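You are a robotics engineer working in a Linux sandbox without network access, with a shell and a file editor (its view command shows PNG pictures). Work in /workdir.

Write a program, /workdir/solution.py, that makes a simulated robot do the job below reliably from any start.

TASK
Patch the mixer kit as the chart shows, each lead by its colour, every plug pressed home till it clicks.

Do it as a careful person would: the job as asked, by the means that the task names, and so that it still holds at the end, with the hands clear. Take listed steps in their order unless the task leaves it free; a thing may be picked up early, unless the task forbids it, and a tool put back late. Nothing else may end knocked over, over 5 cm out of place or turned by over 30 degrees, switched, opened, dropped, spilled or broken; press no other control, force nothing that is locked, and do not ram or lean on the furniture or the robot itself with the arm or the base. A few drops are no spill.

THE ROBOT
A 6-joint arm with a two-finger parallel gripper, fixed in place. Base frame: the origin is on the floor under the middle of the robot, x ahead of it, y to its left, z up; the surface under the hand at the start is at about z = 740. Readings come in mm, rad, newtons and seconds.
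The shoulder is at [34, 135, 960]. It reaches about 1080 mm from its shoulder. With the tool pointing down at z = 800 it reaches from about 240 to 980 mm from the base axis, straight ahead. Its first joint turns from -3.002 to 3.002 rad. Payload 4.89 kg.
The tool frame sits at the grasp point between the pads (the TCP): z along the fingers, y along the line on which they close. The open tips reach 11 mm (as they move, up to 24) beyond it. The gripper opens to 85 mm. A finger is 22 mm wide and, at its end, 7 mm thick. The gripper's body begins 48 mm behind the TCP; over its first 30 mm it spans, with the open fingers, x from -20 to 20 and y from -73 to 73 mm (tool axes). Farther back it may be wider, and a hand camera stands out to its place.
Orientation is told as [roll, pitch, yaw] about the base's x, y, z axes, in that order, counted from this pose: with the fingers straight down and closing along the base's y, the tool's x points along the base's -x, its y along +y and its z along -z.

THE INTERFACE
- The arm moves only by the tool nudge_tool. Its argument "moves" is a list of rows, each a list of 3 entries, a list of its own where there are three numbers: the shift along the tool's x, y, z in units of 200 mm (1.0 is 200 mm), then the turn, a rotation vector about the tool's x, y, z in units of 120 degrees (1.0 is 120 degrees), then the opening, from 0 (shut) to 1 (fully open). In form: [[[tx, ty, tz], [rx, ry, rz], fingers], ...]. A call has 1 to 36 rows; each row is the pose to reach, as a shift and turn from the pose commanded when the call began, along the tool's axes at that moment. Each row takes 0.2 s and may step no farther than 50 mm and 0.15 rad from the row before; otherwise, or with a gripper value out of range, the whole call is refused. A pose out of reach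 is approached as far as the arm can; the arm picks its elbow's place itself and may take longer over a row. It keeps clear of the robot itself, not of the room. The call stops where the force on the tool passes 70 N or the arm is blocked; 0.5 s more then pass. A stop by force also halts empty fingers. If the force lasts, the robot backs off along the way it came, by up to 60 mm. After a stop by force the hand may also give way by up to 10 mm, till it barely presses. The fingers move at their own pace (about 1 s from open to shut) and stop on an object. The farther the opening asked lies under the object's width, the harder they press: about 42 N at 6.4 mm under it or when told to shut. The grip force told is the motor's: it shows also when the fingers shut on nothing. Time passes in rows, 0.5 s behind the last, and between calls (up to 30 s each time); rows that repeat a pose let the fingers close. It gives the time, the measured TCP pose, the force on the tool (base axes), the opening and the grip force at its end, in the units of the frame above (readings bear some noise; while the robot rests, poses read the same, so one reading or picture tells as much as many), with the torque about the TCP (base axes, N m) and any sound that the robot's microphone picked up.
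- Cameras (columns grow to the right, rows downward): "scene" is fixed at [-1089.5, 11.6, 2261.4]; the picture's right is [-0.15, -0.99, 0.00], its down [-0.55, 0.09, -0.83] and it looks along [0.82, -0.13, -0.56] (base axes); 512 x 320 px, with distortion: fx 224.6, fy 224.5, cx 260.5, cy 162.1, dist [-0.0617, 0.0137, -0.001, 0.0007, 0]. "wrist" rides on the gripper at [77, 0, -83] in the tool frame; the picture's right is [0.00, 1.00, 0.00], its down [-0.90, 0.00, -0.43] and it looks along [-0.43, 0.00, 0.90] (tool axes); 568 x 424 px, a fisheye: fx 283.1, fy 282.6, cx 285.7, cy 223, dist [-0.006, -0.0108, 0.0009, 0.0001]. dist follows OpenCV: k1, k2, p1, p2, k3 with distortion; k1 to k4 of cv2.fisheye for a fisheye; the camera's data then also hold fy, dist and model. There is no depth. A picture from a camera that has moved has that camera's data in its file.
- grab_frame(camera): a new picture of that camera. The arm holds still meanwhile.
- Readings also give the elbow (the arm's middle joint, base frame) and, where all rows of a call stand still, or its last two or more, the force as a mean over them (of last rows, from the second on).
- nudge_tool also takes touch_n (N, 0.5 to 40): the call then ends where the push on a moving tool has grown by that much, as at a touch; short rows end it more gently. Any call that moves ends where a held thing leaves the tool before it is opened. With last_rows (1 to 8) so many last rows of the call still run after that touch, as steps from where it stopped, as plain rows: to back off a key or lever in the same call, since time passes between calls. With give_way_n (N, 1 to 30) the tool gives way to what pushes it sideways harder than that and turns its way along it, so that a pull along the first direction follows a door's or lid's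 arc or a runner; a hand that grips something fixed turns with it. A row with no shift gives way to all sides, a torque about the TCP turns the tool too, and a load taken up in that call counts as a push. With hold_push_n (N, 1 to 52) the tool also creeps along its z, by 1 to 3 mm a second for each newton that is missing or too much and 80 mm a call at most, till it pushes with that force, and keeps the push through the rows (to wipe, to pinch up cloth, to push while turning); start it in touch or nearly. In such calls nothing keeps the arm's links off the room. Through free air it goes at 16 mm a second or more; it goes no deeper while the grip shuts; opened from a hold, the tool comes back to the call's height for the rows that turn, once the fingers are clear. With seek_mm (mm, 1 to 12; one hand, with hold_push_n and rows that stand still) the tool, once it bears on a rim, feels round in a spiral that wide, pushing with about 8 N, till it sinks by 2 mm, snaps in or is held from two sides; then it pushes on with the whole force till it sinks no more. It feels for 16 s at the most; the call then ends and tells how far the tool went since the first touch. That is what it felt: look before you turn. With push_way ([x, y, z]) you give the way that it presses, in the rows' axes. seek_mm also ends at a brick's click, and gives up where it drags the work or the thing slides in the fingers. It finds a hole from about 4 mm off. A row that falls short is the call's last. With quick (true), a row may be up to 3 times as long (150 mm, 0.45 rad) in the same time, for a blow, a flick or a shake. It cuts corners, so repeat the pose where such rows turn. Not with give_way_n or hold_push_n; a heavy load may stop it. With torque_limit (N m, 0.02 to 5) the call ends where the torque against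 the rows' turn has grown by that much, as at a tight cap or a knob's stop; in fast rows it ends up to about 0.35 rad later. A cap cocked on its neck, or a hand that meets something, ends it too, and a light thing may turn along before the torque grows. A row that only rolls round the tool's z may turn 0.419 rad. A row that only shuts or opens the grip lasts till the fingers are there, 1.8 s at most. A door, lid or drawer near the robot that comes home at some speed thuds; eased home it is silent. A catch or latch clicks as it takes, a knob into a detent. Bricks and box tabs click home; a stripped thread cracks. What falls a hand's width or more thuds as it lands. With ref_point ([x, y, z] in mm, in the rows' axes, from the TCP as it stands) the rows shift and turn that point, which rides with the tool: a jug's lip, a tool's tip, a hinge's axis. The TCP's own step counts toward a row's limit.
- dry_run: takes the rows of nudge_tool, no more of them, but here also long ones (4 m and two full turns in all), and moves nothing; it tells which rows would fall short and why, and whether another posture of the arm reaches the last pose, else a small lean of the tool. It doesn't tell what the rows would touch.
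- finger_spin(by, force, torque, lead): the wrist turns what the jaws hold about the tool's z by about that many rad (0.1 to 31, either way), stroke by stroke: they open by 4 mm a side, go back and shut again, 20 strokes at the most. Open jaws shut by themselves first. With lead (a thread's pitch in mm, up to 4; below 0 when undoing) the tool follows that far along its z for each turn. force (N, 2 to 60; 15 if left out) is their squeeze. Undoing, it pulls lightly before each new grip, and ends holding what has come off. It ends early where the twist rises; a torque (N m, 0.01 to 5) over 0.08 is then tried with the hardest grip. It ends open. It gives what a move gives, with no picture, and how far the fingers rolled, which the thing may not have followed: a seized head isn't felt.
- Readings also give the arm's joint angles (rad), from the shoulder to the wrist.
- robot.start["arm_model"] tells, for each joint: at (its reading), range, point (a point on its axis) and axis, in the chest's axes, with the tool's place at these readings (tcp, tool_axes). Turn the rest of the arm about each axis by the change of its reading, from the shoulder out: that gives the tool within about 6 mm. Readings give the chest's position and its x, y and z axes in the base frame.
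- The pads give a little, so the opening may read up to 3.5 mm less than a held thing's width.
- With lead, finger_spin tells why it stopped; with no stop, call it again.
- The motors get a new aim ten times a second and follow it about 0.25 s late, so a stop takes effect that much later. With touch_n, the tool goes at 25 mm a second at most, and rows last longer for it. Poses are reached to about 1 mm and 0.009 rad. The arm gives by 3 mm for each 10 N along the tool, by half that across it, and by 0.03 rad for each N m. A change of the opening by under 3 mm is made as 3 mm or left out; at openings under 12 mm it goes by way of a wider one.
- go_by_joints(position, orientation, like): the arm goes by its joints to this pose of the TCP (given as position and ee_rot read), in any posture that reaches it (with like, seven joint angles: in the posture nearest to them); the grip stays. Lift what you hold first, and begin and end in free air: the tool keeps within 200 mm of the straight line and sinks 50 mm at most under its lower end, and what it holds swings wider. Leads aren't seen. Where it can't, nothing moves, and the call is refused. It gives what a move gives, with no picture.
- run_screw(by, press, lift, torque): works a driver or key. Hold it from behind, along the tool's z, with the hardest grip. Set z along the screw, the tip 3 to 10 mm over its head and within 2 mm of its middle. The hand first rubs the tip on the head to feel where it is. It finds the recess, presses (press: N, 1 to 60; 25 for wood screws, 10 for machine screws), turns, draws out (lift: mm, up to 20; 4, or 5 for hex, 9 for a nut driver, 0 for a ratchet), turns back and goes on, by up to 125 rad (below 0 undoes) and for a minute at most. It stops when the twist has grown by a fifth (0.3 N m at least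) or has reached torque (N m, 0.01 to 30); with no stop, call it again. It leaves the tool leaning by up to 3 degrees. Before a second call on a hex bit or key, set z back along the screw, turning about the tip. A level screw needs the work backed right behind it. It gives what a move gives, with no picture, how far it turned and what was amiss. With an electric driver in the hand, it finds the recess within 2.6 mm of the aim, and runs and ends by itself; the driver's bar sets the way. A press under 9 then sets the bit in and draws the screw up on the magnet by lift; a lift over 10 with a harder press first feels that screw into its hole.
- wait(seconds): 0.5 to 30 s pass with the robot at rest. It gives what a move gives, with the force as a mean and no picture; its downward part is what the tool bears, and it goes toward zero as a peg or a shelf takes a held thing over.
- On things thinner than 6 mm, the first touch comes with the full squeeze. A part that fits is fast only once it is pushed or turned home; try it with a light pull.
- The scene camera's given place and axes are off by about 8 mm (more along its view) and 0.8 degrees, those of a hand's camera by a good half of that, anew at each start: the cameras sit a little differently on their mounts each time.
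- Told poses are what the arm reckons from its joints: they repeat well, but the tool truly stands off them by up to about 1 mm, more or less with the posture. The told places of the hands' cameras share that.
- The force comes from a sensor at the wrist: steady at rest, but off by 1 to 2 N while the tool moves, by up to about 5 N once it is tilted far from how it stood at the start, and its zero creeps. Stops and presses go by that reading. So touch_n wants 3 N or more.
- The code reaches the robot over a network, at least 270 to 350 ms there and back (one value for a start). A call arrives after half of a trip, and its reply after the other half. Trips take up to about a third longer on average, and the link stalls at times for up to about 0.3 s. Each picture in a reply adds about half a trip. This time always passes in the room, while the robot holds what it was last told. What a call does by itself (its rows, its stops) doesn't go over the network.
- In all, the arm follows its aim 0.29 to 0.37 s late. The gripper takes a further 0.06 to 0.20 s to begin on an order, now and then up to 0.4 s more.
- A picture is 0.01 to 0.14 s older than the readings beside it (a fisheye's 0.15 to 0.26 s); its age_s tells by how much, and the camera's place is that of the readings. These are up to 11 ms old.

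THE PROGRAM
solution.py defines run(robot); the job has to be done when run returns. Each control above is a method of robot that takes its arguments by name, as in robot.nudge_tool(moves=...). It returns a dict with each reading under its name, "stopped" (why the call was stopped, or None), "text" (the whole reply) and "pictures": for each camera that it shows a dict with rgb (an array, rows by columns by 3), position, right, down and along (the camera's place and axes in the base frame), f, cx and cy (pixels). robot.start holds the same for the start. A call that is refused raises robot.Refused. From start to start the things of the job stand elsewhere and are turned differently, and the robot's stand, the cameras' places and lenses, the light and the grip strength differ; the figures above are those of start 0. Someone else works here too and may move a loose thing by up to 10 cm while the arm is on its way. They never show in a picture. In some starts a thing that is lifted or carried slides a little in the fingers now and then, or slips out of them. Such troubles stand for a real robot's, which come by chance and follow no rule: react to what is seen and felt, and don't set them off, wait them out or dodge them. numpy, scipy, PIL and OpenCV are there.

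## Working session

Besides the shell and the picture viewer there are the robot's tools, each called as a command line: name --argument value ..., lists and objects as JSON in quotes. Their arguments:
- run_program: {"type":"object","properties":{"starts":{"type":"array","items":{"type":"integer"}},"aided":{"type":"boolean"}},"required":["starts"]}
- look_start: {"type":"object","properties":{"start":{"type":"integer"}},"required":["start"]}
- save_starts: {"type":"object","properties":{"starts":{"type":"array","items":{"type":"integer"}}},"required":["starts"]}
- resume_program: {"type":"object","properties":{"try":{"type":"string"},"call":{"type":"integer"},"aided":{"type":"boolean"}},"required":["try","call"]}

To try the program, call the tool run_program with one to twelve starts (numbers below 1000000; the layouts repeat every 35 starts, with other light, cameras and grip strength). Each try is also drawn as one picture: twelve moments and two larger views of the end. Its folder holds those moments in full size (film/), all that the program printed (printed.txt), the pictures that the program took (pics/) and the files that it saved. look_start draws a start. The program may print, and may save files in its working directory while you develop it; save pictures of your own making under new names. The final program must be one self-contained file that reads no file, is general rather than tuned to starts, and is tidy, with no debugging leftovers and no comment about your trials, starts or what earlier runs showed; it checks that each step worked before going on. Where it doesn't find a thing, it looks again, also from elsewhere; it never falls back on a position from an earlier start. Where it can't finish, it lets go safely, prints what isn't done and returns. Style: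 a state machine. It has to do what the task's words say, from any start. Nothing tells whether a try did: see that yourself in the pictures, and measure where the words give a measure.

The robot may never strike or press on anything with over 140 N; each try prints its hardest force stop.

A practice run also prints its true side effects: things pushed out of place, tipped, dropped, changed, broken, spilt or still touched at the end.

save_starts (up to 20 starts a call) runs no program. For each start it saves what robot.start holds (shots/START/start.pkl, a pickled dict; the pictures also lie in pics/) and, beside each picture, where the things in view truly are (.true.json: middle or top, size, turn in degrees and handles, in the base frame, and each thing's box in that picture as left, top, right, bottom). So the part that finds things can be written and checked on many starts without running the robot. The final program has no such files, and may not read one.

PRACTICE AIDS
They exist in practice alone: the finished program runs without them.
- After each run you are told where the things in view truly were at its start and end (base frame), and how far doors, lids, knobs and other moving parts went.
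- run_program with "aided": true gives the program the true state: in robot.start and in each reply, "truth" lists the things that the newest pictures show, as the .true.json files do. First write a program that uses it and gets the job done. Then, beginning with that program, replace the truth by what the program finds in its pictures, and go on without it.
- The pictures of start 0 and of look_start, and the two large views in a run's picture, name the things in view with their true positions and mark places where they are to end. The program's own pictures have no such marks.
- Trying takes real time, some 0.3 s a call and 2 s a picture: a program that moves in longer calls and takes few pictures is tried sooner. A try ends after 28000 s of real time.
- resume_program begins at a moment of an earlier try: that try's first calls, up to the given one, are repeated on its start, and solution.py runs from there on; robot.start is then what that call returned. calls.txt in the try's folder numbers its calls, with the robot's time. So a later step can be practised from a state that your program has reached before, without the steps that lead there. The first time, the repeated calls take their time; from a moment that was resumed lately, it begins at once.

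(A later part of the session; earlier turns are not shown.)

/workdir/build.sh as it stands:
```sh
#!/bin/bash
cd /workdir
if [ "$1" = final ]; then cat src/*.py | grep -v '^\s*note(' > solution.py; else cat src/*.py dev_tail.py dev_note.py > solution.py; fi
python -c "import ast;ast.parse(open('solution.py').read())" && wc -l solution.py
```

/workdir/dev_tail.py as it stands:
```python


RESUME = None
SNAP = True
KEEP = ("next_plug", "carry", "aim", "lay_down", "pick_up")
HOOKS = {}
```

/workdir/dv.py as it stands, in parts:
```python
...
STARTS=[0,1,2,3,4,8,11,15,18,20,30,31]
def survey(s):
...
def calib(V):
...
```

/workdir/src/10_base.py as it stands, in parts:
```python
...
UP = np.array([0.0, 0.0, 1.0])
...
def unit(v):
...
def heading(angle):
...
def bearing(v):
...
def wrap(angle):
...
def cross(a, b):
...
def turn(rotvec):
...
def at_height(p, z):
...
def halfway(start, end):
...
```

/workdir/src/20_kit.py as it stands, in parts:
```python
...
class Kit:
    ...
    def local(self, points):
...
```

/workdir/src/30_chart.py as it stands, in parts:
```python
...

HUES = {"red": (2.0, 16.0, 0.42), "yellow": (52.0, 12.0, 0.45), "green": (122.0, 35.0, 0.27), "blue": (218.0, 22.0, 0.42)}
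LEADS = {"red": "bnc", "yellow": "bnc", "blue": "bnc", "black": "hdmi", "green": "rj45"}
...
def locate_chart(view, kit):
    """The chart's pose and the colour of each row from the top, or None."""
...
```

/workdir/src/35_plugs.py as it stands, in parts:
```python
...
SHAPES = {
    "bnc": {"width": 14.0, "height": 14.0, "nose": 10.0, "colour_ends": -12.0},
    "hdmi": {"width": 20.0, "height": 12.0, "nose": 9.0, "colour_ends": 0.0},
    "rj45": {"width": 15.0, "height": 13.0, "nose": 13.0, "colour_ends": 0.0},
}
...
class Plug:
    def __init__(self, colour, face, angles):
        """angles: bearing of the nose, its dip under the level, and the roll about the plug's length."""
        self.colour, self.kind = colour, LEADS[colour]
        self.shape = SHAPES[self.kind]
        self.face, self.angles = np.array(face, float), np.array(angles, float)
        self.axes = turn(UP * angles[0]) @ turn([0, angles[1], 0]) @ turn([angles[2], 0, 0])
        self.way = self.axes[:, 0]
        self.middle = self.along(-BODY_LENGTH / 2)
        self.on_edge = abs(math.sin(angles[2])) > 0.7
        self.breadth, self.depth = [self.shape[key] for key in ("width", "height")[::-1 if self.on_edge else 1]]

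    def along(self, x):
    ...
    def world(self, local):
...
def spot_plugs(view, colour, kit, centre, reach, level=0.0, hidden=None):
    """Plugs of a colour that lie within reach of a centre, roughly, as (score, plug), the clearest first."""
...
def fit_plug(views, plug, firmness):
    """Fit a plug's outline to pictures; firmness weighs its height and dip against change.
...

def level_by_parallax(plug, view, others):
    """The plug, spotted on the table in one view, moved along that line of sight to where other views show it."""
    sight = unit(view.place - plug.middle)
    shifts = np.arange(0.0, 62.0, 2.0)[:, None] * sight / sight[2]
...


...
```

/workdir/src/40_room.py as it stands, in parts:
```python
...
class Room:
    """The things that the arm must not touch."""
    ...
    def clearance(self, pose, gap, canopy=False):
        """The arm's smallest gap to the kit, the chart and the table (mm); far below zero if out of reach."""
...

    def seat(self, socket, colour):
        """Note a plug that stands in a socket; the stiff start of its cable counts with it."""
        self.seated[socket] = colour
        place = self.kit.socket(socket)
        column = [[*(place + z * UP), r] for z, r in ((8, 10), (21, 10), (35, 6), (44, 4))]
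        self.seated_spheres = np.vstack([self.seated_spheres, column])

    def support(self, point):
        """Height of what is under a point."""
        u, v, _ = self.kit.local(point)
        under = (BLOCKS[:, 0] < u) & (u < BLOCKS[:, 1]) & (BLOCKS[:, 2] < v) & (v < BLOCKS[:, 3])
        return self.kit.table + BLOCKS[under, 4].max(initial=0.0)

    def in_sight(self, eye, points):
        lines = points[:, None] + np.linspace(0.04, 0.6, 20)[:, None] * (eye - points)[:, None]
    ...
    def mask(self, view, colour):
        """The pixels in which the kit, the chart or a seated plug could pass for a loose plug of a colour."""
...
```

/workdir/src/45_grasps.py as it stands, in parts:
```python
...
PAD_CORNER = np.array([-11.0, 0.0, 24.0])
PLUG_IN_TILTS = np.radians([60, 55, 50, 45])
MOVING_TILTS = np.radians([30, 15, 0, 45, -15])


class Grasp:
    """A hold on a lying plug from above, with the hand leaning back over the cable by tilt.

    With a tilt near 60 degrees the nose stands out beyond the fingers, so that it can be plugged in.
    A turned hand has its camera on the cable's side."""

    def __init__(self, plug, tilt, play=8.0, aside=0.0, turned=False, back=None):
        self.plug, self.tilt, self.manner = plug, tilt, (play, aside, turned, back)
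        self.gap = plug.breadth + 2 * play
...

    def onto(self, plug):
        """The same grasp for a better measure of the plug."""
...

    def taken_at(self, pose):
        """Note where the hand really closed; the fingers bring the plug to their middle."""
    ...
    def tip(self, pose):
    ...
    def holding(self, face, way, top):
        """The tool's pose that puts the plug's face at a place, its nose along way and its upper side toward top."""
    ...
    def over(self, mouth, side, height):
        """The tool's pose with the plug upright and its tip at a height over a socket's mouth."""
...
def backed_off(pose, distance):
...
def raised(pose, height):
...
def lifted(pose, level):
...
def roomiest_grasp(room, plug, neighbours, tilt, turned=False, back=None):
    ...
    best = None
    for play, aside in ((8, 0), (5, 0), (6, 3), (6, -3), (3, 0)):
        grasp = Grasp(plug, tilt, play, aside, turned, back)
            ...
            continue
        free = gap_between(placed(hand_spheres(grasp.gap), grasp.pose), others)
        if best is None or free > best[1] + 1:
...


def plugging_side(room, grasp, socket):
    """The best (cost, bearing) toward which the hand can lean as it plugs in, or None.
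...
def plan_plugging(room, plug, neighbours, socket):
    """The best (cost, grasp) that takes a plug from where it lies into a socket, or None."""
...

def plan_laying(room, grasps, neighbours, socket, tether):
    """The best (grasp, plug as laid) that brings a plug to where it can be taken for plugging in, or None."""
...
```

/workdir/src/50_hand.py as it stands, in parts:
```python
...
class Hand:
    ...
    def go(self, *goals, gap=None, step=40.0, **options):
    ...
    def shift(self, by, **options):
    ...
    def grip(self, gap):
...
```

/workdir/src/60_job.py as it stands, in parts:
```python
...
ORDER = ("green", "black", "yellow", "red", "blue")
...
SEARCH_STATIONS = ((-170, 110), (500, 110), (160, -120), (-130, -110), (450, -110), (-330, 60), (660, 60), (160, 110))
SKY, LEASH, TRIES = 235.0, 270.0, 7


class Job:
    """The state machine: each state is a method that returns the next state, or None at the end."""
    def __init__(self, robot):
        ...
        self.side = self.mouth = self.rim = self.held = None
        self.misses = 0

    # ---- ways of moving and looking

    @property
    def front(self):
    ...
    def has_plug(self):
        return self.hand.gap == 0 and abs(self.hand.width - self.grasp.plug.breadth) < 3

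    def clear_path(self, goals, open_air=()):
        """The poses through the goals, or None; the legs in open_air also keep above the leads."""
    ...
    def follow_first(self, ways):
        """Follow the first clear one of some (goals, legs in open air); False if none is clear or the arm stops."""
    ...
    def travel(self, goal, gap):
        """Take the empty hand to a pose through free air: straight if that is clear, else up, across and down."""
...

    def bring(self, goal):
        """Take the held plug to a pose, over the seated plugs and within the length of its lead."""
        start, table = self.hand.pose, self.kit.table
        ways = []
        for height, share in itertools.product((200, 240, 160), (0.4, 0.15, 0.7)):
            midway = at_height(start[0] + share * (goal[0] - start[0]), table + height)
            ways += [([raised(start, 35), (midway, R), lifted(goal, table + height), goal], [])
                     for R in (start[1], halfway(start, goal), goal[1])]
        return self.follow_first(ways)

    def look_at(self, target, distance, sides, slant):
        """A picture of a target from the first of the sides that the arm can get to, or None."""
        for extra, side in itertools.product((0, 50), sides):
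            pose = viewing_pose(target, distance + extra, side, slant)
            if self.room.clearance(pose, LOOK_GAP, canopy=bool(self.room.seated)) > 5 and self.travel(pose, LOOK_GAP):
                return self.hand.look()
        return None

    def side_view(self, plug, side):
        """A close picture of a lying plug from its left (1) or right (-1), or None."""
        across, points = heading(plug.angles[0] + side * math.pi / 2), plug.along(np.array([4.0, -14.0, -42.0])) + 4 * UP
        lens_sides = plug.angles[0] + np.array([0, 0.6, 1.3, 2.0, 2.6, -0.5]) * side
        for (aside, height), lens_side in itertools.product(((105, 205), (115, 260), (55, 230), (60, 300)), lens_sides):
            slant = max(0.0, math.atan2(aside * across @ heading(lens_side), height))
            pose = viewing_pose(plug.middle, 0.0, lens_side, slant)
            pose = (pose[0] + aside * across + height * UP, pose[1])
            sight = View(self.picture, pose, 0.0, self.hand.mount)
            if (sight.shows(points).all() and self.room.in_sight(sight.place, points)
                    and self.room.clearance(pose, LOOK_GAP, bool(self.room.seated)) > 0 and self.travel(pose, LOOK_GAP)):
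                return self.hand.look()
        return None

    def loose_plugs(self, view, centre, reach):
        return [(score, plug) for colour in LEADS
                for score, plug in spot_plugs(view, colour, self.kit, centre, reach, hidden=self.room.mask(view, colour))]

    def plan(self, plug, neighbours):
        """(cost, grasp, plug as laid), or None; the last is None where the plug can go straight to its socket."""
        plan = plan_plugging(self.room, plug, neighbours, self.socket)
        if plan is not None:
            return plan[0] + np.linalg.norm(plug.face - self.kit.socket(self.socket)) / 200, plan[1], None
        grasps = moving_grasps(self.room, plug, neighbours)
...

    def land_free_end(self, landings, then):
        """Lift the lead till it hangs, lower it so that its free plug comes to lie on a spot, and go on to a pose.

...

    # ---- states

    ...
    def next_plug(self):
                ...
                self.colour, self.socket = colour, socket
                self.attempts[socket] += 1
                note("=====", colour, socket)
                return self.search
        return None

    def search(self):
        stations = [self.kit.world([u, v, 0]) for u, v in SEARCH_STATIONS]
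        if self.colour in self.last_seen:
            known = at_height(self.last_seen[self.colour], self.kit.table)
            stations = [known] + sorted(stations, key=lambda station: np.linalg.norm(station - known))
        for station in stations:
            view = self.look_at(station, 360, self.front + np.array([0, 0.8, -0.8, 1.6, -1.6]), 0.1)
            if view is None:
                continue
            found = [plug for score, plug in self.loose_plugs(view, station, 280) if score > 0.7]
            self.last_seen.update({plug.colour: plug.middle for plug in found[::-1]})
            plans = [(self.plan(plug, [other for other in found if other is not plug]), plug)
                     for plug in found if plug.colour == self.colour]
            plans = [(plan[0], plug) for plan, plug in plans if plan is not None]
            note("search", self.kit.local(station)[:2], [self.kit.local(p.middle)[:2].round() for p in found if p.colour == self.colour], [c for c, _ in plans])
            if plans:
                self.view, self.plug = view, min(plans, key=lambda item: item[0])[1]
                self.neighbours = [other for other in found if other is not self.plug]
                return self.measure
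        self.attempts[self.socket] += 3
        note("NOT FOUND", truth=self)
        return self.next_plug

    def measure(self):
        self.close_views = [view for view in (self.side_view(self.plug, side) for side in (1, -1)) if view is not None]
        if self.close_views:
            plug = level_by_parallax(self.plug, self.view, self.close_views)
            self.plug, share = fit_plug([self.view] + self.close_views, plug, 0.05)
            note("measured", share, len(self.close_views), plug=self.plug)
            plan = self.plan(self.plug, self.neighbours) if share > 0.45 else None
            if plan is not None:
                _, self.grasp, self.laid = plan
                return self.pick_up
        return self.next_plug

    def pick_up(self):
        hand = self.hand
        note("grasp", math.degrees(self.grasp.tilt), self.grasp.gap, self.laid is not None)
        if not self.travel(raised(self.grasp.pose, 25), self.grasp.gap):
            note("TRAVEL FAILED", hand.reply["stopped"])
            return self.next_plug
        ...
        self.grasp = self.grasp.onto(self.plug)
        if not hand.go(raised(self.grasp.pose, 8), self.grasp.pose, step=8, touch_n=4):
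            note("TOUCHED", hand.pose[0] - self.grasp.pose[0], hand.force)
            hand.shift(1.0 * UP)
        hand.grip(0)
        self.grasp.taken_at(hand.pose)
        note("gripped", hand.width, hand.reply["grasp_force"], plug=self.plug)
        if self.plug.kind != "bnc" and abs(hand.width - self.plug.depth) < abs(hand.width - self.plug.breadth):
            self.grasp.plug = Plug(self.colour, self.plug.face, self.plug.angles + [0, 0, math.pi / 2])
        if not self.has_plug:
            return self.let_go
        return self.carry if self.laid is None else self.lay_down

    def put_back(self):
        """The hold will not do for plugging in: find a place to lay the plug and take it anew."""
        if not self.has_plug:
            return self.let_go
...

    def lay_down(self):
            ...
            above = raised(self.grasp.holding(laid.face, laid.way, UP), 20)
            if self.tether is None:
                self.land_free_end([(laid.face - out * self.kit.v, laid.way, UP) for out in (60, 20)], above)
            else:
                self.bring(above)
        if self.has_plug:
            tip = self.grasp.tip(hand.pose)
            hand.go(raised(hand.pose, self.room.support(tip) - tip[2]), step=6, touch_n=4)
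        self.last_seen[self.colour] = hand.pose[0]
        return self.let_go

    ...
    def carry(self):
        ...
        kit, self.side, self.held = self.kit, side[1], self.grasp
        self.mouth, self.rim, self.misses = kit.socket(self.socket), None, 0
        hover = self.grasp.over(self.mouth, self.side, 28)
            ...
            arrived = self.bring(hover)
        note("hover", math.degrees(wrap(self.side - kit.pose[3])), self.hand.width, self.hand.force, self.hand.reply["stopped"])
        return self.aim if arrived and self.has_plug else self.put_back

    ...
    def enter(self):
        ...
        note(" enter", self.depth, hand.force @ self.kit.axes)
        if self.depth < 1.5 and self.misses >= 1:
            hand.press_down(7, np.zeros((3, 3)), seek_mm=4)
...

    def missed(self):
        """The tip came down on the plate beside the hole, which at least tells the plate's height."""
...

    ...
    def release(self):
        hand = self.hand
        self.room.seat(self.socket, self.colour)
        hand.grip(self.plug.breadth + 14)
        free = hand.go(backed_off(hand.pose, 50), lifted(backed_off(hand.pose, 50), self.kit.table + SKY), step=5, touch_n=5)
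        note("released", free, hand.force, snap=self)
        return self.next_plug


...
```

View /workdir/v/a.png

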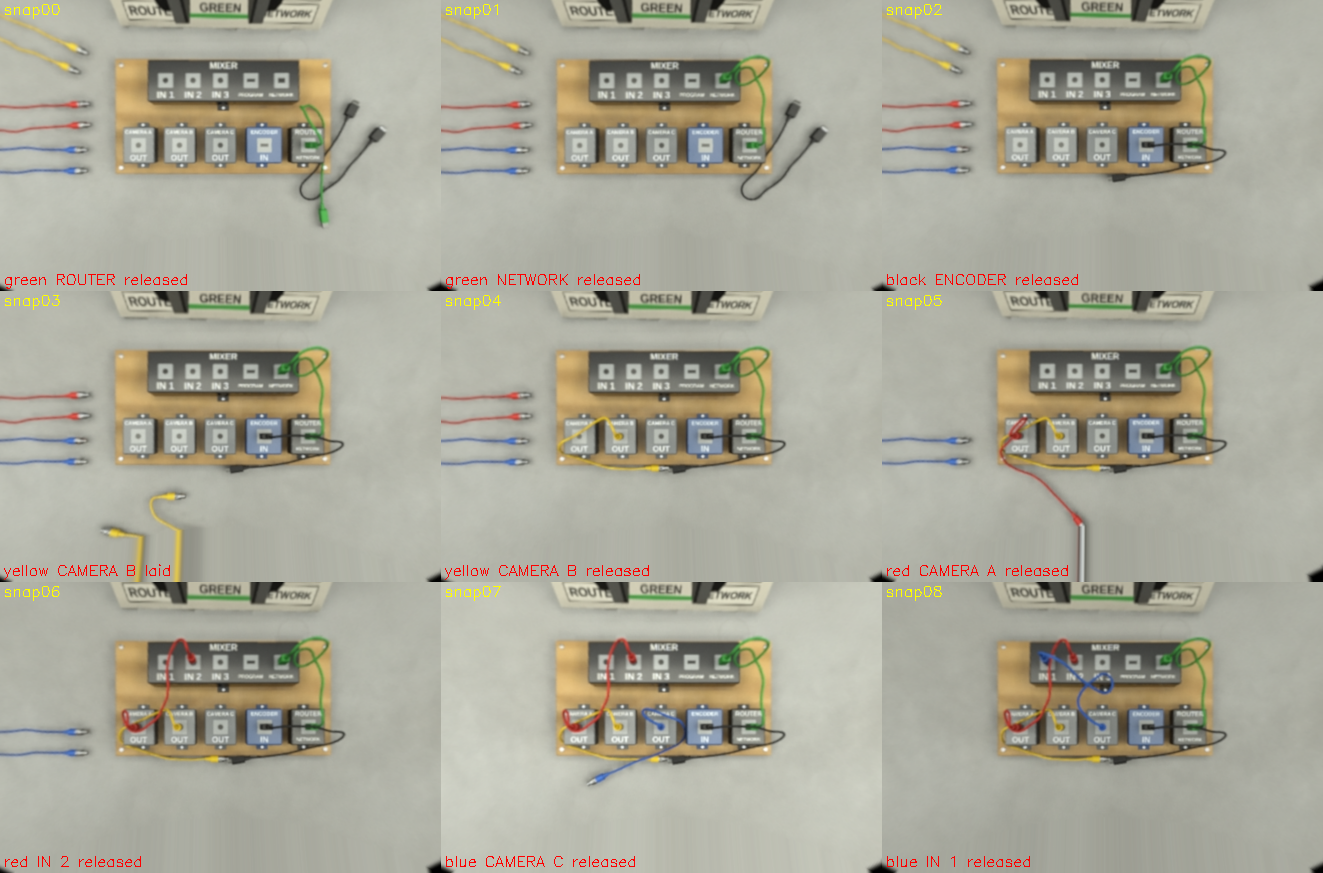

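```bash
cd /workdir
python - <<'EOF'
import re
def sub(f,a,b,n=1):
    s=open(f).read(); assert s.count(a)>=1,(f,a); open(f,'w').write(s.replace(a,b) if n==0 else s.replace(a,b,n))
sub('src/30_chart.py','"yellow": (52.0, 12.0, 0.45)','"yellow": (55.0, 11.0, 0.45)')
sub('src/35_plugs.py','''        self.breadth, self.depth =''','''        self.cant = wrap(4 * angles[2]) / 4
        self.breadth, self.depth =''')
sub('src/35_plugs.py','abs(math.sin(angles[2])) > 0.7\n','abs(math.sin(angles[2])) > math.sqrt(0.5)\n')
sub('src/35_plugs.py','''def level_by_parallax''','''def fit_any_roll(views, plug):
    """The best fit of a plug that may lie flat, canted or on its edge; flat is the likeliest."""
    plug, share = fit_plug(views, plug, 0.05)
    fits = [(share + 0.04, plug)]
    for roll in () if plug.kind == "bnc" else (-0.6, 0.6, math.pi / 2):
        rolled = Plug(plug.colour, plug.face, [*plug.angles[:2], roll])
        fits.append(fit_plug(views, rolled, 0.05)[::-1])
    note("  rolls", [(round(s, 2), round(math.degrees(p.angles[2]))) for s, p in fits])
    return max(fits, key=lambda fit: fit[0])[::-1]


def level_by_parallax''')
s=open('src/45_grasps.py').read()
a=s.index('    def __init__(self, plug, tilt, play'); b=s.index('    def onto(')
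s=s[:a]+'''    def __init__(self, plug, tilt, play=8.0, aside=0.0, turned=False, back=None, roll=0.0, rise=0.0):
        self.plug, self.tilt, self.manner = plug, tilt, (play, aside, turned, back, roll, rise)
        self.gap = plug.breadth + 2 * play
        across = turn(roll * plug.way) @ unit(cross(UP, plug.way))
        top = cross(plug.way, across)
        R = np.column_stack([math.cos(tilt) * plug.way + math.sin(tilt) * top, -across,
                             math.sin(tilt) * plug.way - math.cos(tilt) * top])
        back = 5 + 22 * math.cos(tilt) if back is None else back
        corner = PAD_CORNER * [math.copysign(1, tilt + 1e-6), 1, 1]
        p = plug.along(-back + (22 if tilt < 0 else 0)) - (plug.depth / 2 - 1.2 - rise) * top - R @ corner
        self.pose = (p + aside * across, R * [-1, -1, 1] if turned else R)
        self.axes = self.pose[1].T @ np.column_stack([plug.way, across, top])
        self.face = self.pose[1].T @ (plug.face - p)

'''+s[b:]
a=s.index('    for play, aside in ((8, 0)'); b=s.index('        free = gap_between')
s=s[:a]+'''    roll = float(np.clip(plug.cant, -0.35, 0.35)) if abs(plug.cant) > 0.2 else 0.0
    for play, aside in ((8, 0), (5, 0), (6, 3), (6, -3), (3, 0))[bool(roll):]:
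        grasps = (Grasp(plug, tilt, play, aside, turned, back, roll, rise) for rise in ((1.5, 3.0) if roll else (0.0,)))
        grasp = next((g for g in grasps if all(room.clearance(raised(g.pose, up), g.gap) >= 0 for up in (0, 25, 70))), None)
        if grasp is None:
            continue
'''+s[b:]
a=s.index('def plan_laying(')
s=s[:a]+'''def landing_places(room, colour, socket, neighbours):
    """Places on the table in front of a socket for the other plug of its lead, nose outward, the best first."""
    kit, shape = room.kit, SHAPES[LEADS[colour]]
    places = []
    for rank, (degrees, distance) in enumerate(LANDINGS[LEADS[colour] == "bnc"]):
        out = kit.pose[3] + math.radians(degrees)
        face = at_height(kit.socket(socket), kit.table + shape["height"] / 2) + distance * heading(out)
        plug = Plug(colour, face, [out, 0, 0])
        crowd = min([np.linalg.norm(other.middle - plug.middle) for other in neighbours], default=math.inf)
        places.append((rank + max(0, 90 - crowd) / 15, plug))
    return [plug for _, plug in sorted(places, key=lambda place: place[0])]


def laying_places(room, plug, socket, neighbours):
    """Places in front of a socket for a plug whose lead is loose, the best first."""
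    kit = room.kit
    anchor = kit.local(kit.socket(socket))
    pointing = 0.0 if kit.local(plug.face)[0] < anchor[0] else math.pi
    places = []
    for u, v, swing in itertools.product((0, -50, 50, -100, 100), (-170, -130, -210), (0, 0.4, -0.4, math.pi)):
        laid = Plug(plug.colour, kit.world([anchor[0] + u, v, plug.depth / 2]), [kit.pose[3] + pointing + swing, 0, 0])
        crowd = min([np.linalg.norm(other.middle - laid.middle) for other in neighbours], default=math.inf)
        places.append((abs(u) / 100 + abs(v + 130) / 100 + abs(swing) + max(0, 70 - crowd) / 15, laid))
    return [laid for _, laid in sorted(places, key=lambda place: place[0])]


def plan_laying(room, grasps, neighbours, socket, tether):
    """The best (grasp, plug as laid) that brings a plug to where it can be taken for plugging in, or None."""
    plug = grasps[0].plug
    if tether is None:
        places = laying_places(room, plug, socket, neighbours)
    else:
        places = [Plug(plug.colour, place.along(-50.0), place.angles)
                  for place in landing_places(room, plug.colour, tether, neighbours)]
    for laid in places:
        for grasp in grasps:
            pose = grasp.holding(laid.face, laid.way, UP)
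            if all(room.clearance(raised(pose, up), round(grasp.gap)) > 0 for up in (5, 70)):
                if plan_plugging(room, laid, neighbours, socket) is not None:
                    return grasp, laid
                break
    return None
'''
s=s.replace('''MOVING_TILTS = np.radians([30, 15, 0, 45, -15])
''','''MOVING_TILTS = np.radians([30, 15, 0, 45, -15])

# Where a lead's free plug is to lie, seen from the socket of its first: degrees from u and distance.
# A flat plug (first row) comes to lie flat if its cable leaves the slot square; a round one (second row) lies as it will.
LANDINGS = (((-72, 305), (-60, 320), (-108, 305), (-90, 290), (-120, 320), (-45, 330)),
            ((-50, 330), (-65, 315), (-35, 330), (-130, 330), (-115, 315), (-90, 290)))
''')
open('src/45_grasps.py','w').write(s)

s=open('src/60_job.py').read()
s=s.replace('''SKY, LEASH, TRIES = 235.0, 270.0, 7
''','''WORK_AREA = ((-460.0, -335.0), (790.0, 400.0))
SKY, LEASH, TRIES = 235.0, 300.0, 9

# The held plug's way from over its free end to its socket, with the cable nearly taut: share of the way and height.
TOW_ARC = ((0.0, 340.0), (0.38, 319.0), (0.7, 260.0), (0.92, 172.0))
''')
s=s.replace('''        self.misses = 0

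''','''        self.misses = 0
        self.holds, self.mistaken = {}, []
        self.landings, self.fumbles = collections.Counter(), 0

''',1)
a=s.index('    def bring(self'); b=s.index('    def look_at(')
s=s[:a]+'''    def bring(self, goal):
        """Take the held plug to a pose, over the seated plugs."""
        start, table = self.hand.pose, self.kit.table
        ways = []
        for height, share in itertools.product((200, 240, 160), (0.4, 0.15, 0.7)):
            midway = at_height(start[0] + share * (goal[0] - start[0]), table + height)
            ways += [([raised(start, 35), (midway, R), lifted(goal, table + height), goal], [])
                     for R in (start[1], halfway(start, goal), goal[1])]
        return self.follow_first(ways)

    def arch(self, pose, height):
        """Poses that take the held plug from a low pose to upright over the other end of its lead.

        There the hand can turn without winding the cable round itself."""
        grasp, foot = self.grasp, at_height(self.kit.socket(self.tether), self.kit.table)
        face, (way, _, top) = pose[0] + pose[1] @ grasp.face, (pose[1] @ grasp.axes).T
        out = at_height(face - foot, 0.0)
        if way[2] < -0.7:
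            aside = heading(bearing(top) + math.copysign(math.pi / 2, cross(top, out)[2]))
            return [raised(pose, 80), grasp.holding(foot + 60 * aside + height * UP, -UP, heading(bearing(top)))]
        ahead = heading(bearing(way))
        return [(pose[0] + 35 * UP - 0.04 * out, pose[1]),
                grasp.holding(foot + 0.72 * out + 0.62 * height * UP, unit(ahead - UP), unit(ahead + UP)),
                grasp.holding(foot + 45 * ahead + height * UP, -UP, ahead)]

    def swing(self, goal):
        """Take the held plug of a lead whose other end is seated to a pose."""
        ways = [(self.arch(self.hand.pose, height) + self.arch(goal, height)[::-1] + [goal], []) for height in (290, 240)]
        if any(self.clear_path(*way) for way in ways):
            return self.follow_first(ways)
        note("no swing")
        return self.bring(goal)

    def hang_ways(self, spot, way, top):
        """Ways to lift the loose lead till it hangs and to take it over a spot, round the front of the board."""
        start, kit = self.hand.pose, self.kit
        here = self.grasp.tip(start)
        u, v, _ = kit.local(here)
        corner = kit.world([u, min(v, -130.0), 0])
        for height, drawn_in in itertools.product((480, 410), (0.0, 0.25, 0.6)):
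            places = [here + drawn_in * (corner - here), corner + drawn_in * (spot - corner), spot]
            yield [raised(start, 50)] + [self.grasp.holding(at_height(place, kit.table + height), way, top) for place in places]

    def tow(self, hover):
        """Take the first plug of a lead to its socket so that the other one is left in front, its cable stretched."""
        kit, grasp = self.kit, self.grasp
        second = next(name for name in self.routes[self.colour] if name != self.socket)
        places = [place for place in landing_places(self.room, self.colour, self.socket, self.neighbours)
                  if plan_plugging(self.room, place, [], second) is not None]
        skipped = self.landings[self.colour] % max(len(places), 1)
        self.landings[self.colour] += 1
        for place, away in itertools.product(places[skipped:] + places[:skipped], (2.1, 1.6, 2.8)):
            out = place.angles[0]
            top = heading(out - math.copysign(away, wrap(out - self.side)))
            arc = [grasp.holding(at_height(place.face + share * (self.mouth - place.face), kit.table + height), -UP, top)
                   for share, height in TOW_ARC]
            if min(self.room.clearance(pose, 20) for pose in arc) < 0:
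                continue
            arc[-1] = grasp.holding(arc[-1][0] + arc[-1][1] @ grasp.face, -UP, heading(self.side))
            for goals in self.hang_ways(place.face, -UP, top):
                poses = self.clear_path(goals + arc + [hover])
                if poses is not None:
                    note("tow", kit.local(place.face), math.degrees(bearing(top @ kit.axes)), len(poses))
                    self.last_seen[self.colour] = place.middle
                    return self.hand.follow(poses)
        note("no tow")
        return self.bring(hover)

'''+s[b:]
a=s.index('    def loose_plugs('); b=s.index('    def plan(self')
s=s[:a]+'''    def loose_plugs(self, view, centre, reach):
        """The plugs on the table round a centre, the clearest first, less what has proved to be something else."""
        found = [item for colour in LEADS
                 for item in spot_plugs(view, colour, self.kit, centre, reach, hidden=self.room.mask(view, colour))]
        return [plug for score, plug in sorted(found, key=lambda item: -item[0])
                if score > 0.7 and np.all(np.diff([WORK_AREA[0], self.kit.local(plug.middle)[:2], WORK_AREA[1]], axis=0) > 0)
                and sum(np.linalg.norm(plug.middle - place) < 15 for place in self.mistaken) < 2]

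'''+s[b:]
a=s.index('    def land_free_end('); b=s.index('    # ---- states')
s=s[:a]+s[b:]
s=s.replace('''                self.attempts[socket] += 1
                note("=====", colour, socket)
                return self.search
''','''                self.attempts[socket] += 1
                self.fumbles += 1
                note("=====", colour, socket)
                return self.unplug if self.tether is not None and self.fumbles > 3 else self.search
''')
a=s.index('    def search(self'); b=s.index('    def pick_up(')
s=s[:a]+'''    def search(self):
        stations = [self.kit.world([u, v, 0]) for u, v in SEARCH_STATIONS]
        if self.colour in self.last_seen:
            known = at_height(self.last_seen[self.colour], self.kit.table)
            stations = [known] + sorted(stations, key=lambda station: np.linalg.norm(station - known))
        for station in stations[:4] if self.tether else stations:
            view = self.look_at(station, 360, self.front + np.array([0, 0.8, -0.8, 1.6, -1.6]), 0.1)
            if view is None:
                continue
            found = self.loose_plugs(view, station, 280)
            self.last_seen.update({plug.colour: plug.middle for plug in found[::-1]})
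            plans = [(self.plan(plug, [other for other in found if other is not plug]), plug)
                     for plug in found if plug.colour == self.colour]
            plans = [(plan[0], plug) for plan, plug in plans if plan is not None]
            note("search", self.kit.local(station)[:2], [self.kit.local(p.middle)[:2].round() for p in found if p.colour == self.colour], [c for c, _ in plans])
            if plans:
                self.view, self.plug = view, min(plans, key=lambda item: item[0])[1]
                self.neighbours = [other for other in found if other is not self.plug]
                return self.measure
        note("NOT FOUND", truth=self)
        if self.tether is not None:
            return self.unplug
        self.attempts[self.socket] += 3
        return self.next_plug

    def measure(self):
        spotted = self.plug
        self.close_views = [view for view in (self.side_view(spotted, side) for side in (1, -1)) if view is not None]
        if self.close_views:
            self.plug, share = fit_any_roll([self.view] + self.close_views, level_by_parallax(spotted, self.view, self.close_views))
            note("measured", share, len(self.close_views), math.degrees(wrap(self.plug.angles[0] - self.kit.pose[3])), math.degrees(self.plug.angles[2]), plug=self.plug)
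            plan = self.plan(self.plug, self.neighbours) if share > 0.6 else None
            if plan is not None:
                _, self.grasp, self.laid = plan
                return self.pick_up
        self.mistaken.append(spotted.middle)
        return self.next_plug

    def unplug(self):
        """The lead's free plug can't be had: take the seated one out again, so as to draw the free one forward."""
        hand, socket = self.hand, self.tether
        pose, grasp = self.holds[socket]
        note("UNPLUG", socket)
        self.fumbles = 0
        if not self.travel(backed_off(pose, 60), grasp.plug.breadth + 12) or not hand.go(pose, step=5, touch_n=8):
            note("UNPLUG BLOCKED", hand.reply["stopped"])
            hand.go(backed_off(hand.pose, 50))
            return self.next_plug
        hand.grip(0)
        hand.shift(35 * UP, step=2.0)
        self.grasp, self.plug = grasp, grasp.plug
        note(" pulled", hand.width, hand.force, hand.reply["stopped"], hand.reply.get("heard"))
        if not self.has_plug:
            return self.let_go
        self.socket = socket
        self.room.unseat(socket)
        return self.carry

'''+s[b:]
a=s.index('        if not hand.go(raised(self.grasp.pose, 8)'); b=s.index('    def put_back(')
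s=s[:a]+'''        if not hand.go(raised(self.grasp.pose, 8), self.grasp.pose, step=8, touch_n=4):
            note("TOUCHED", hand.pose[0] - self.grasp.pose[0], hand.force)
            if hand.pose[0][2] > self.grasp.pose[0][2] + 5:
                return self.let_go
            hand.shift(1.0 * UP)
        hand.grip(0)
        self.grasp.taken_at(hand.pose)
        note("gripped", hand.width, hand.reply["grasp_force"], plug=self.plug)
        if self.plug.kind != "bnc" and abs(hand.width - self.plug.depth) < abs(hand.width - self.plug.breadth):
            self.grasp.plug = self.plug = Plug(self.colour, self.plug.face, self.plug.angles + [0, 0, math.pi / 2])
        if not self.has_plug:
            return self.let_go
        return self.carry if self.laid is None else self.lay_down

'''+s[b:]
s=s.replace("abs(self.hand.width - self.grasp.plug.breadth) < 3","abs(self.hand.width - self.grasp.plug.breadth) < 1.5")
s=s.replace('''            if self.tether is None:
                self.land_free_end([(laid.face - out * self.kit.v, laid.way, UP) for out in (60, 20)], above)
            else:
                self.bring(above)
''','''            if self.tether is None:
                spots = [at_height(laid.face - out * self.kit.v, self.kit.table + 85) for out in (60, 20)]
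                ways = [(goals + [self.grasp.holding(spot, laid.way, UP), above], [])
                        for spot in spots for goals in self.hang_ways(spot, laid.way, UP)]
                if not self.follow_first(ways) and self.has_plug:
                    self.bring(above)
            else:
                self.swing(above)
''')
a=s.index('        if self.tether is None:\n            landings'); b=s.index('        note("hover"')
s=s[:a]+'''        arrived = self.tow(hover) if self.tether is None else self.swing(hover)
'''+s[b:]
s=s.replace('''        if self.depth < 1.5 and self.misses >= 1:''','''        if self.depth < -2.8 and not hand.clicked:
            return self.sweep
        if self.depth < 1.5 and self.misses >= 1:''')
s=s.replace('''    def missed(self):''','''    def sweep(self):
        """A cable lies across the socket: brush it off the plate with the plug's nose."""
        hand = self.hand
        self.sweeps += 1
        note(" SWEEP", self.sweeps)
        hand.shift(8 * UP)
        if self.sweeps > 3 or not self.has_plug:
            return self.withdraw
        way = heading(self.side + math.pi * (1.0, 0.5, 1.5)[self.sweeps - 1])
        beside = self.mouth - 13 * way
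        if hand.go(self.held.over(beside, self.side, 10), self.held.over(beside, self.side, 1.5), step=4, touch_n=4):
            hand.go(self.held.over(self.mouth + 20 * way, self.side, 1.5), self.held.over(self.mouth, self.side, 1.5), step=5, touch_n=6)
        hand.shift(8 * UP)
        return self.aim

    def missed(self):''')
s=s.replace("self.mouth, self.rim, self.misses = kit.socket(self.socket), None, 0","self.mouth, self.rim, self.misses, self.sweeps = kit.socket(self.socket), None, 0, 0")
s=s.replace("        self.misses = 0\n        self.holds","        self.misses = self.sweeps = 0\n        self.holds")
s=s.replace('''        self.room.seat(self.socket, self.colour)
''','''        self.room.seat(self.socket, self.colour)
        self.holds[self.socket], self.fumbles = (self.grasp.over(self.mouth, self.side, -self.plug.shape["nose"]), self.grasp), 0
''')
s=s.replace('note("released", free, hand.force, snap=self)','note("released", free, hand.force, hand.reply["stopped"], hand.pose[0][2] - self.kit.table, snap=self)')
open('src/60_job.py','w').write(s)

s=open('src/40_room.py').read()
a=s.index('    def seat(self'); b=s.index('    def support(')
s=s[:a]+'''    def seat(self, socket, colour):
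        self.seated[socket] = colour
        self._stand_columns()

    def unseat(self, socket):
        del self.seated[socket]
        self._stand_columns()

    def _stand_columns(self):
        """Cover the seated plugs with spheres; the stiff start of the cable counts with the plug."""
        self.seated_spheres = np.array([[*(self.kit.socket(socket) + z * UP), r] for socket in self.seated
                                        for z, r in ((8, 10), (21, 10), (35, 6), (44, 4))]).reshape(-1, 4)

'''+s[b:]
open('src/40_room.py','w').write(s)
EOF
./build.sh
cat > t_plan.py <<'EOF'
from dv import *
import time
# offline check of tow / swing feasibility on the surveyed kits
class FakeHand:
    def __init__(s): s.gap=0; s.width=15; s.mount=np.zeros(6)
    def follow(s,poses,*a,**k): s.pose=poses[-1]; s.n=len(poses); return True
LOG=[]
def note(*a,**k): LOG.append(a)
import dv; dv.note=note
for st in STARTS:
    V,D=survey(st); kit,mount,miss,S=calib(V)
    class R: start={'finger_gap':85}
    j=Job(R); j.kit=kit; j.room=Room(kit); j.hand=FakeHand()
    lc=locate_chart(V['ch'],kit); j.room.chart=lc[0]
    j.routes={"red": ["CAMERA A", "IN 2"], "yellow": ["CAMERA B", "IN 3"], "blue": ["CAMERA C", "IN 1"],"green": ["ROUTER", "NETWORK"], "black": ["ENCODER", "PROGRAM"]}
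    out=[]
    for c in ORDER:
        j.colour=c; j.socket=j.routes[c][0]
        right=c in('green','black')
        p=Plug(c,kit.world([480 if right else -130,30,7]),[kit.pose[3]+(2.0 if right else 0),0,0])
        g=Grasp(p,math.radians(55)); j.grasp=g; j.hand.pose=g.pose
        j.side=plugging_side(j.room,g,j.socket)[1]; j.mouth=kit.socket(j.socket)
        LOG.clear(); t=time.time(); j.tow(g.over(j.mouth,j.side,28)); t=time.time()-t
        l=LOG[0]
        j.room.seat(j.socket,c); j.socket=j.routes[c][1]
        if l[0]!='tow': out.append(f'{c}:NOTOW'); j.room.seat(j.socket,c); continue
        d=l[1]-kit.local(kit.socket(j.routes[c][0])); b=bearing(d)
        p=Plug(c,kit.world(l[1]),[kit.pose[3]+b,0,0]); g=plan_plugging(j.room,p,[],j.socket)[1]; j.grasp=g; j.hand.pose=g.pose
        side=plugging_side(j.room,g,j.socket)[1]; LOG.clear(); j.swing(g.over(kit.socket(j.socket),side,28))
        out.append(f'{c[:3]}:{math.degrees(b):.0f}/{l[2]:.0f} n{l[3]} {t:.1f}s tilt{math.degrees(g.tilt):.0f} {[x[0] for x in LOG] or ""} n{j.hand.n}')
        j.room.seat(j.socket,c)
    print(st,kit.local([0,0,740])[:2].round(),' | '.join(out))
EOF
python t_plan.py
```

```text
1639 solution.py
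0 [  59. -644.] gre:-72/168 n55 0.1s tilt60  n25 | bla:-72/168 n56 0.1s tilt60  n25 | yel:-50/-170 n59 0.1s tilt60  n40 | red:-50/-170 n57 0.1s tilt60  n41 | blu:-50/-170 n69 0.1s tilt60  n41
1 [ 106. -646.] gre:-72/168 n55 0.1s tilt60  n25 | bla:-72/168 n56 0.1s tilt60  n25 | yel:-50/-170 n59 0.1s tilt60  n40 | red:-50/-170 n57 0.1s tilt60  n41 | blu:-50/-170 n69 0.1s tilt60  n41
2 [ 206. -594.] gre:-72/168 n55 0.1s tilt60  n25 | bla:-72/168 n56 0.1s tilt60  n25 | yel:-50/-170 n58 0.1s tilt60  n40 | red:-50/-170 n56 0.1s tilt60  n41 | blu:-50/-170 n67 0.1s tilt60  n41
3 [ 155. -697.] gre:-72/168 n55 0.1s tilt60  n25 | bla:-72/168 n56 0.1s tilt60  n25 | yel:-50/-170 n57 0.1s tilt60  n40 | red:-50/-170 n55 0.1s tilt60  n41 | blu:-50/-170 n67 0.1s tilt60  n41
4 [ 154. -696.] gre:-72/168 n55 0.1s tilt60  n25 | bla:-72/168 n56 0.1s tilt60  n25 | yel:-50/-170 n57 0.1s tilt60  n40 | red:-50/-170 n55 0.1s tilt60  n41 | blu:-50/-170 n67 0.1s tilt60  n41
8 [ 156. -644.] gre:-72/168 n55 0.1s tilt60  n25 | bla:-72/168 n56 0.1s tilt60  n25 | yel:-50/-170 n58 0.1s tilt60  n40 | red:-50/-170 n56 0.1s tilt60  n41 | blu:-50/-170 n67 0.1s tilt60  n41
11 [ 107. -696.] gre:-72/168 n55 0.1s tilt60  n25 | bla:-72/168 n56 0.1s tilt60  n25 | yel:-50/-170 n57 0.1s tilt60  n40 | red:-50/-170 n55 0.1s tilt60  n41 | blu:-50/-170 n67 0.1s tilt60  n41
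15 [   5. -596.] gre:-72/168 n55 0.1s tilt60  n25 | bla:-72/168 n56 0.1s tilt60  n25 | yel:-50/-170 n59 0.1s tilt60  n40 | red:-50/-170 n57 0.1s tilt60  n41 | blu:-50/-170 n69 0.1s tilt60  n41
18 [ 207. -694.] gre:-72/168 n55 0.1s tilt60  n25 | bla:-72/168 n56 0.1s tilt60  n25 | yellow:NOTOW | red:NOTOW | blu:-130/-10 n50 0.1s tilt60  n29
20 [ 157. -594.] gre:-72/168 n55 0.1s tilt60  n25 | bla:-72/168 n56 0.1s tilt60  n25 | yel:-50/-170 n60 0.1s tilt60  n40 | red:-50/-170 n58 0.1s tilt60  n41 | blu:-50/-170 n70 0.1s tilt60  n41
30 [ 105. -545.] gre:-72/168 n55 0.1s tilt60  n25 | bla:-72/128 n60 0.1s tilt60  n25 | yel:-50/150 n65 0.1s tilt60  n40 | red:-50/150 n63 0.1s tilt60  n41 | blu:-50/150 n79 0.1s tilt60  n41
31 [ 106. -544.] gre:-72/168 n55 0.1s tilt60  n25 | bla:-72/128 n60 0.1s tilt60  n25 | yel:-50/150 n65 0.1s tilt60  n40 | red:-50/150 n63 0.1s tilt60  n41 | blu:-50/150 n79 0.1s tilt60  n41
```

```bash
cd /workdir && python - <<'EOF'
s=open('src/60_job.py').read()
a=s.index('        for height, drawn_in in itertools.product((480, 410)'); b=s.index('    def tow(')
s=s[:a]+'''        inward = unit(at_height(-here, 0.0))
        for facing, height, drawn_in in itertools.product(((way, top), (-UP, inward)), (480, 420), (0.0, 0.25, 0.6)):
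            places = [at_height(place, kit.table + height)
                      for place in (here + drawn_in * (corner - here), corner + drawn_in * (spot - corner), spot)]
            yield [raised(start, 50), *[self.grasp.holding(place, *facing) for place in places[:2]],
                   self.grasp.holding(places[2], way, top)]

'''+s[b:]
open('src/60_job.py','w').write(s)
EOF
./build.sh; python t_plan.py | cut -c1-260 | grep -E '^(18|30)'
```

```text
1642 solution.py
18 [ 207. -694.] gre:-72/168 n55 0.1s tilt60  n25 | bla:-72/168 n56 0.1s tilt60  n25 | yel:-50/-170 n56 0.1s tilt60  n40 | red:-50/-170 n56 0.1s tilt60  n41 | blu:-50/-170 n64 0.1s tilt60  n41
30 [ 105. -545.] gre:-72/168 n55 0.1s tilt60  n25 | bla:-72/128 n60 0.1s tilt60  n25 | yel:-50/150 n65 0.1s tilt60  n40 | red:-50/150 n63 0.1s tilt60  n41 | blu:-50/150 n79 0.1s tilt60  n41
```

run_program --starts '[0,30]' --aided true

```text
start 0: the program ran to its end; ended at 1067 s after 442 calls; force stops 0; side effects: none; picture: runs/020_start0/film.png
truly, at the start (base frame, mm): red lead middle [237.0, 703.0, 745.0]; red plug middle [338.0, 632.0, 747.0], turned -116.0 degrees; red plug middle [356.0, 697.0, 747.0], turned -105.0 degrees; yellow lead middle [329.0, 778.0, 743.0]; yellow plug middle [420.0, 702.0, 747.0], turned -119.0 degrees; yellow plug middle [442.0, 740.0, 747.0], turned -119.0 degrees; blue lead middle [226.0, 679.0, 746.0]; blue plug middle [244.0, 569.0, 748.0], turned 2.0 degrees; blue plug middle [288.0, 579.0, 747.0], turned 36.0 degrees; black lead middle [968.0, 210.0, 743.0]; black plug middle [863.0, 265.0, 746.0], turned 52.0 degrees; black plug middle [891.0, 299.0, 746.0], turned 52.0 degrees; green lead middle [869.0, 142.0, 743.0]; green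 plug middle [750.0, 162.0, 746.0], turned 70.0 degrees; green plug middle [765.0, 203.0, 746.0], turned 70.0 degrees
truly, at the end (base frame, mm): red lead middle [546.0, 514.0, 827.0]; red plug middle [416.0, 496.0, 795.0], turned 90.0 degrees; red plug middle [580.0, 507.0, 808.0], turned 76.0 degrees; yellow lead middle [596.0, 440.0, 833.0]; yellow plug middle [473.0, 439.0, 795.0], turned 54.0 degrees; yellow plug middle [616.0, 470.0, 807.0], turned 49.0 degrees; blue lead middle [575.0, 471.0, 834.0]; blue plug middle [543.0, 543.0, 807.0], turned -152.0 degrees; blue plug middle [530.0, 383.0, 795.0], turned -41.0 degrees; black lead middle [628.0, 435.0, 826.0]; black plug middle [658.0, 428.0, 808.0], turned 135.0 degrees; black plug middle [591.0, 322.0, 796.0], turned 136.0 degrees; green lead middle [663.0, 321.0, 818.0]; green plug middle [651.0, 261.0, 794.0], turned 135.0 degrees; green plug middle [699.0, 387.0, 806.0], turned 135.0 degrees; patch chart middle [715.0, 683.0, 873.0], turned -42.0 degrees
END 10

start 30: the program ran to its end; ended at 980 s after 386 calls; force stops 0; side effects: none; picture: runs/020_start30/film.png
truly, at the start (base frame, mm): red lead middle [603.0, 361.0, 743.0]; red plug middle [587.0, 244.0, 747.0], turned -177.0 degrees; red plug middle [631.0, 246.0, 747.0], turned -177.0 degrees; yellow lead middle [774.0, 363.0, 743.0]; yellow plug middle [707.0, 265.0, 747.0], turned 157.0 degrees; yellow plug middle [748.0, 247.0, 747.0], turned 156.0 degrees; blue lead middle [513.0, 368.0, 743.0]; blue plug middle [491.0, 251.0, 747.0], turned 180.0 degrees; blue plug middle [535.0, 251.0, 747.0], turned 180.0 degrees; black lead middle [614.0, -473.0, 744.0]; black plug middle [626.0, -356.0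, 746.0], turned -13.0 degrees; black plug middle [661.0, -365.0, 746.0], turned -16.0 degrees; green lead middle [553.0, -518.0, 744.0]; green plug middle [524.0, -396.0, 746.0], turned 7.0 degrees; green plug middle [563.0, -406.0, 747.0], turned 10.0 degrees
truly, at the end (base frame, mm): red lead middle [628.0, 6.0, 830.0]; red plug middle [545.0, 106.0, 795.0], turned 0.0 degrees; red plug middle [668.0, -3.0, 808.0], turned -13.0 degrees; yellow lead middle [621.0, -68.0, 834.0]; yellow plug middle [545.0, 25.0, 795.0], turned 1.0 degrees; yellow plug middle [668.0, -54.0, 807.0], turned 18.0 degrees; blue lead middle [645.0, -43.0, 850.0]; blue plug middle [668.0, 49.0, 807.0], turned -93.0 degrees; blue plug middle [545.0, -54.0, 795.0], turned 84.0 degrees; black lead middle [641.0, -152.0, 828.0]; black plug middle [668.0, -112.0, 808.0], turned -89.0 degrees; black plug middle [545.0, -140.0, 796.0], turned -89.0 degrees; green lead middle [609.0, -197.0, 829.0]; green plug middle [545.0, -226.0, 794.0], turned 91.0 degrees; green plug middle [668.0, -170.0, 806.0], turned 90.0 degrees; patch chart middle [889.0, -56.0, 873.0], turned -91.0 degrees
END 10
```

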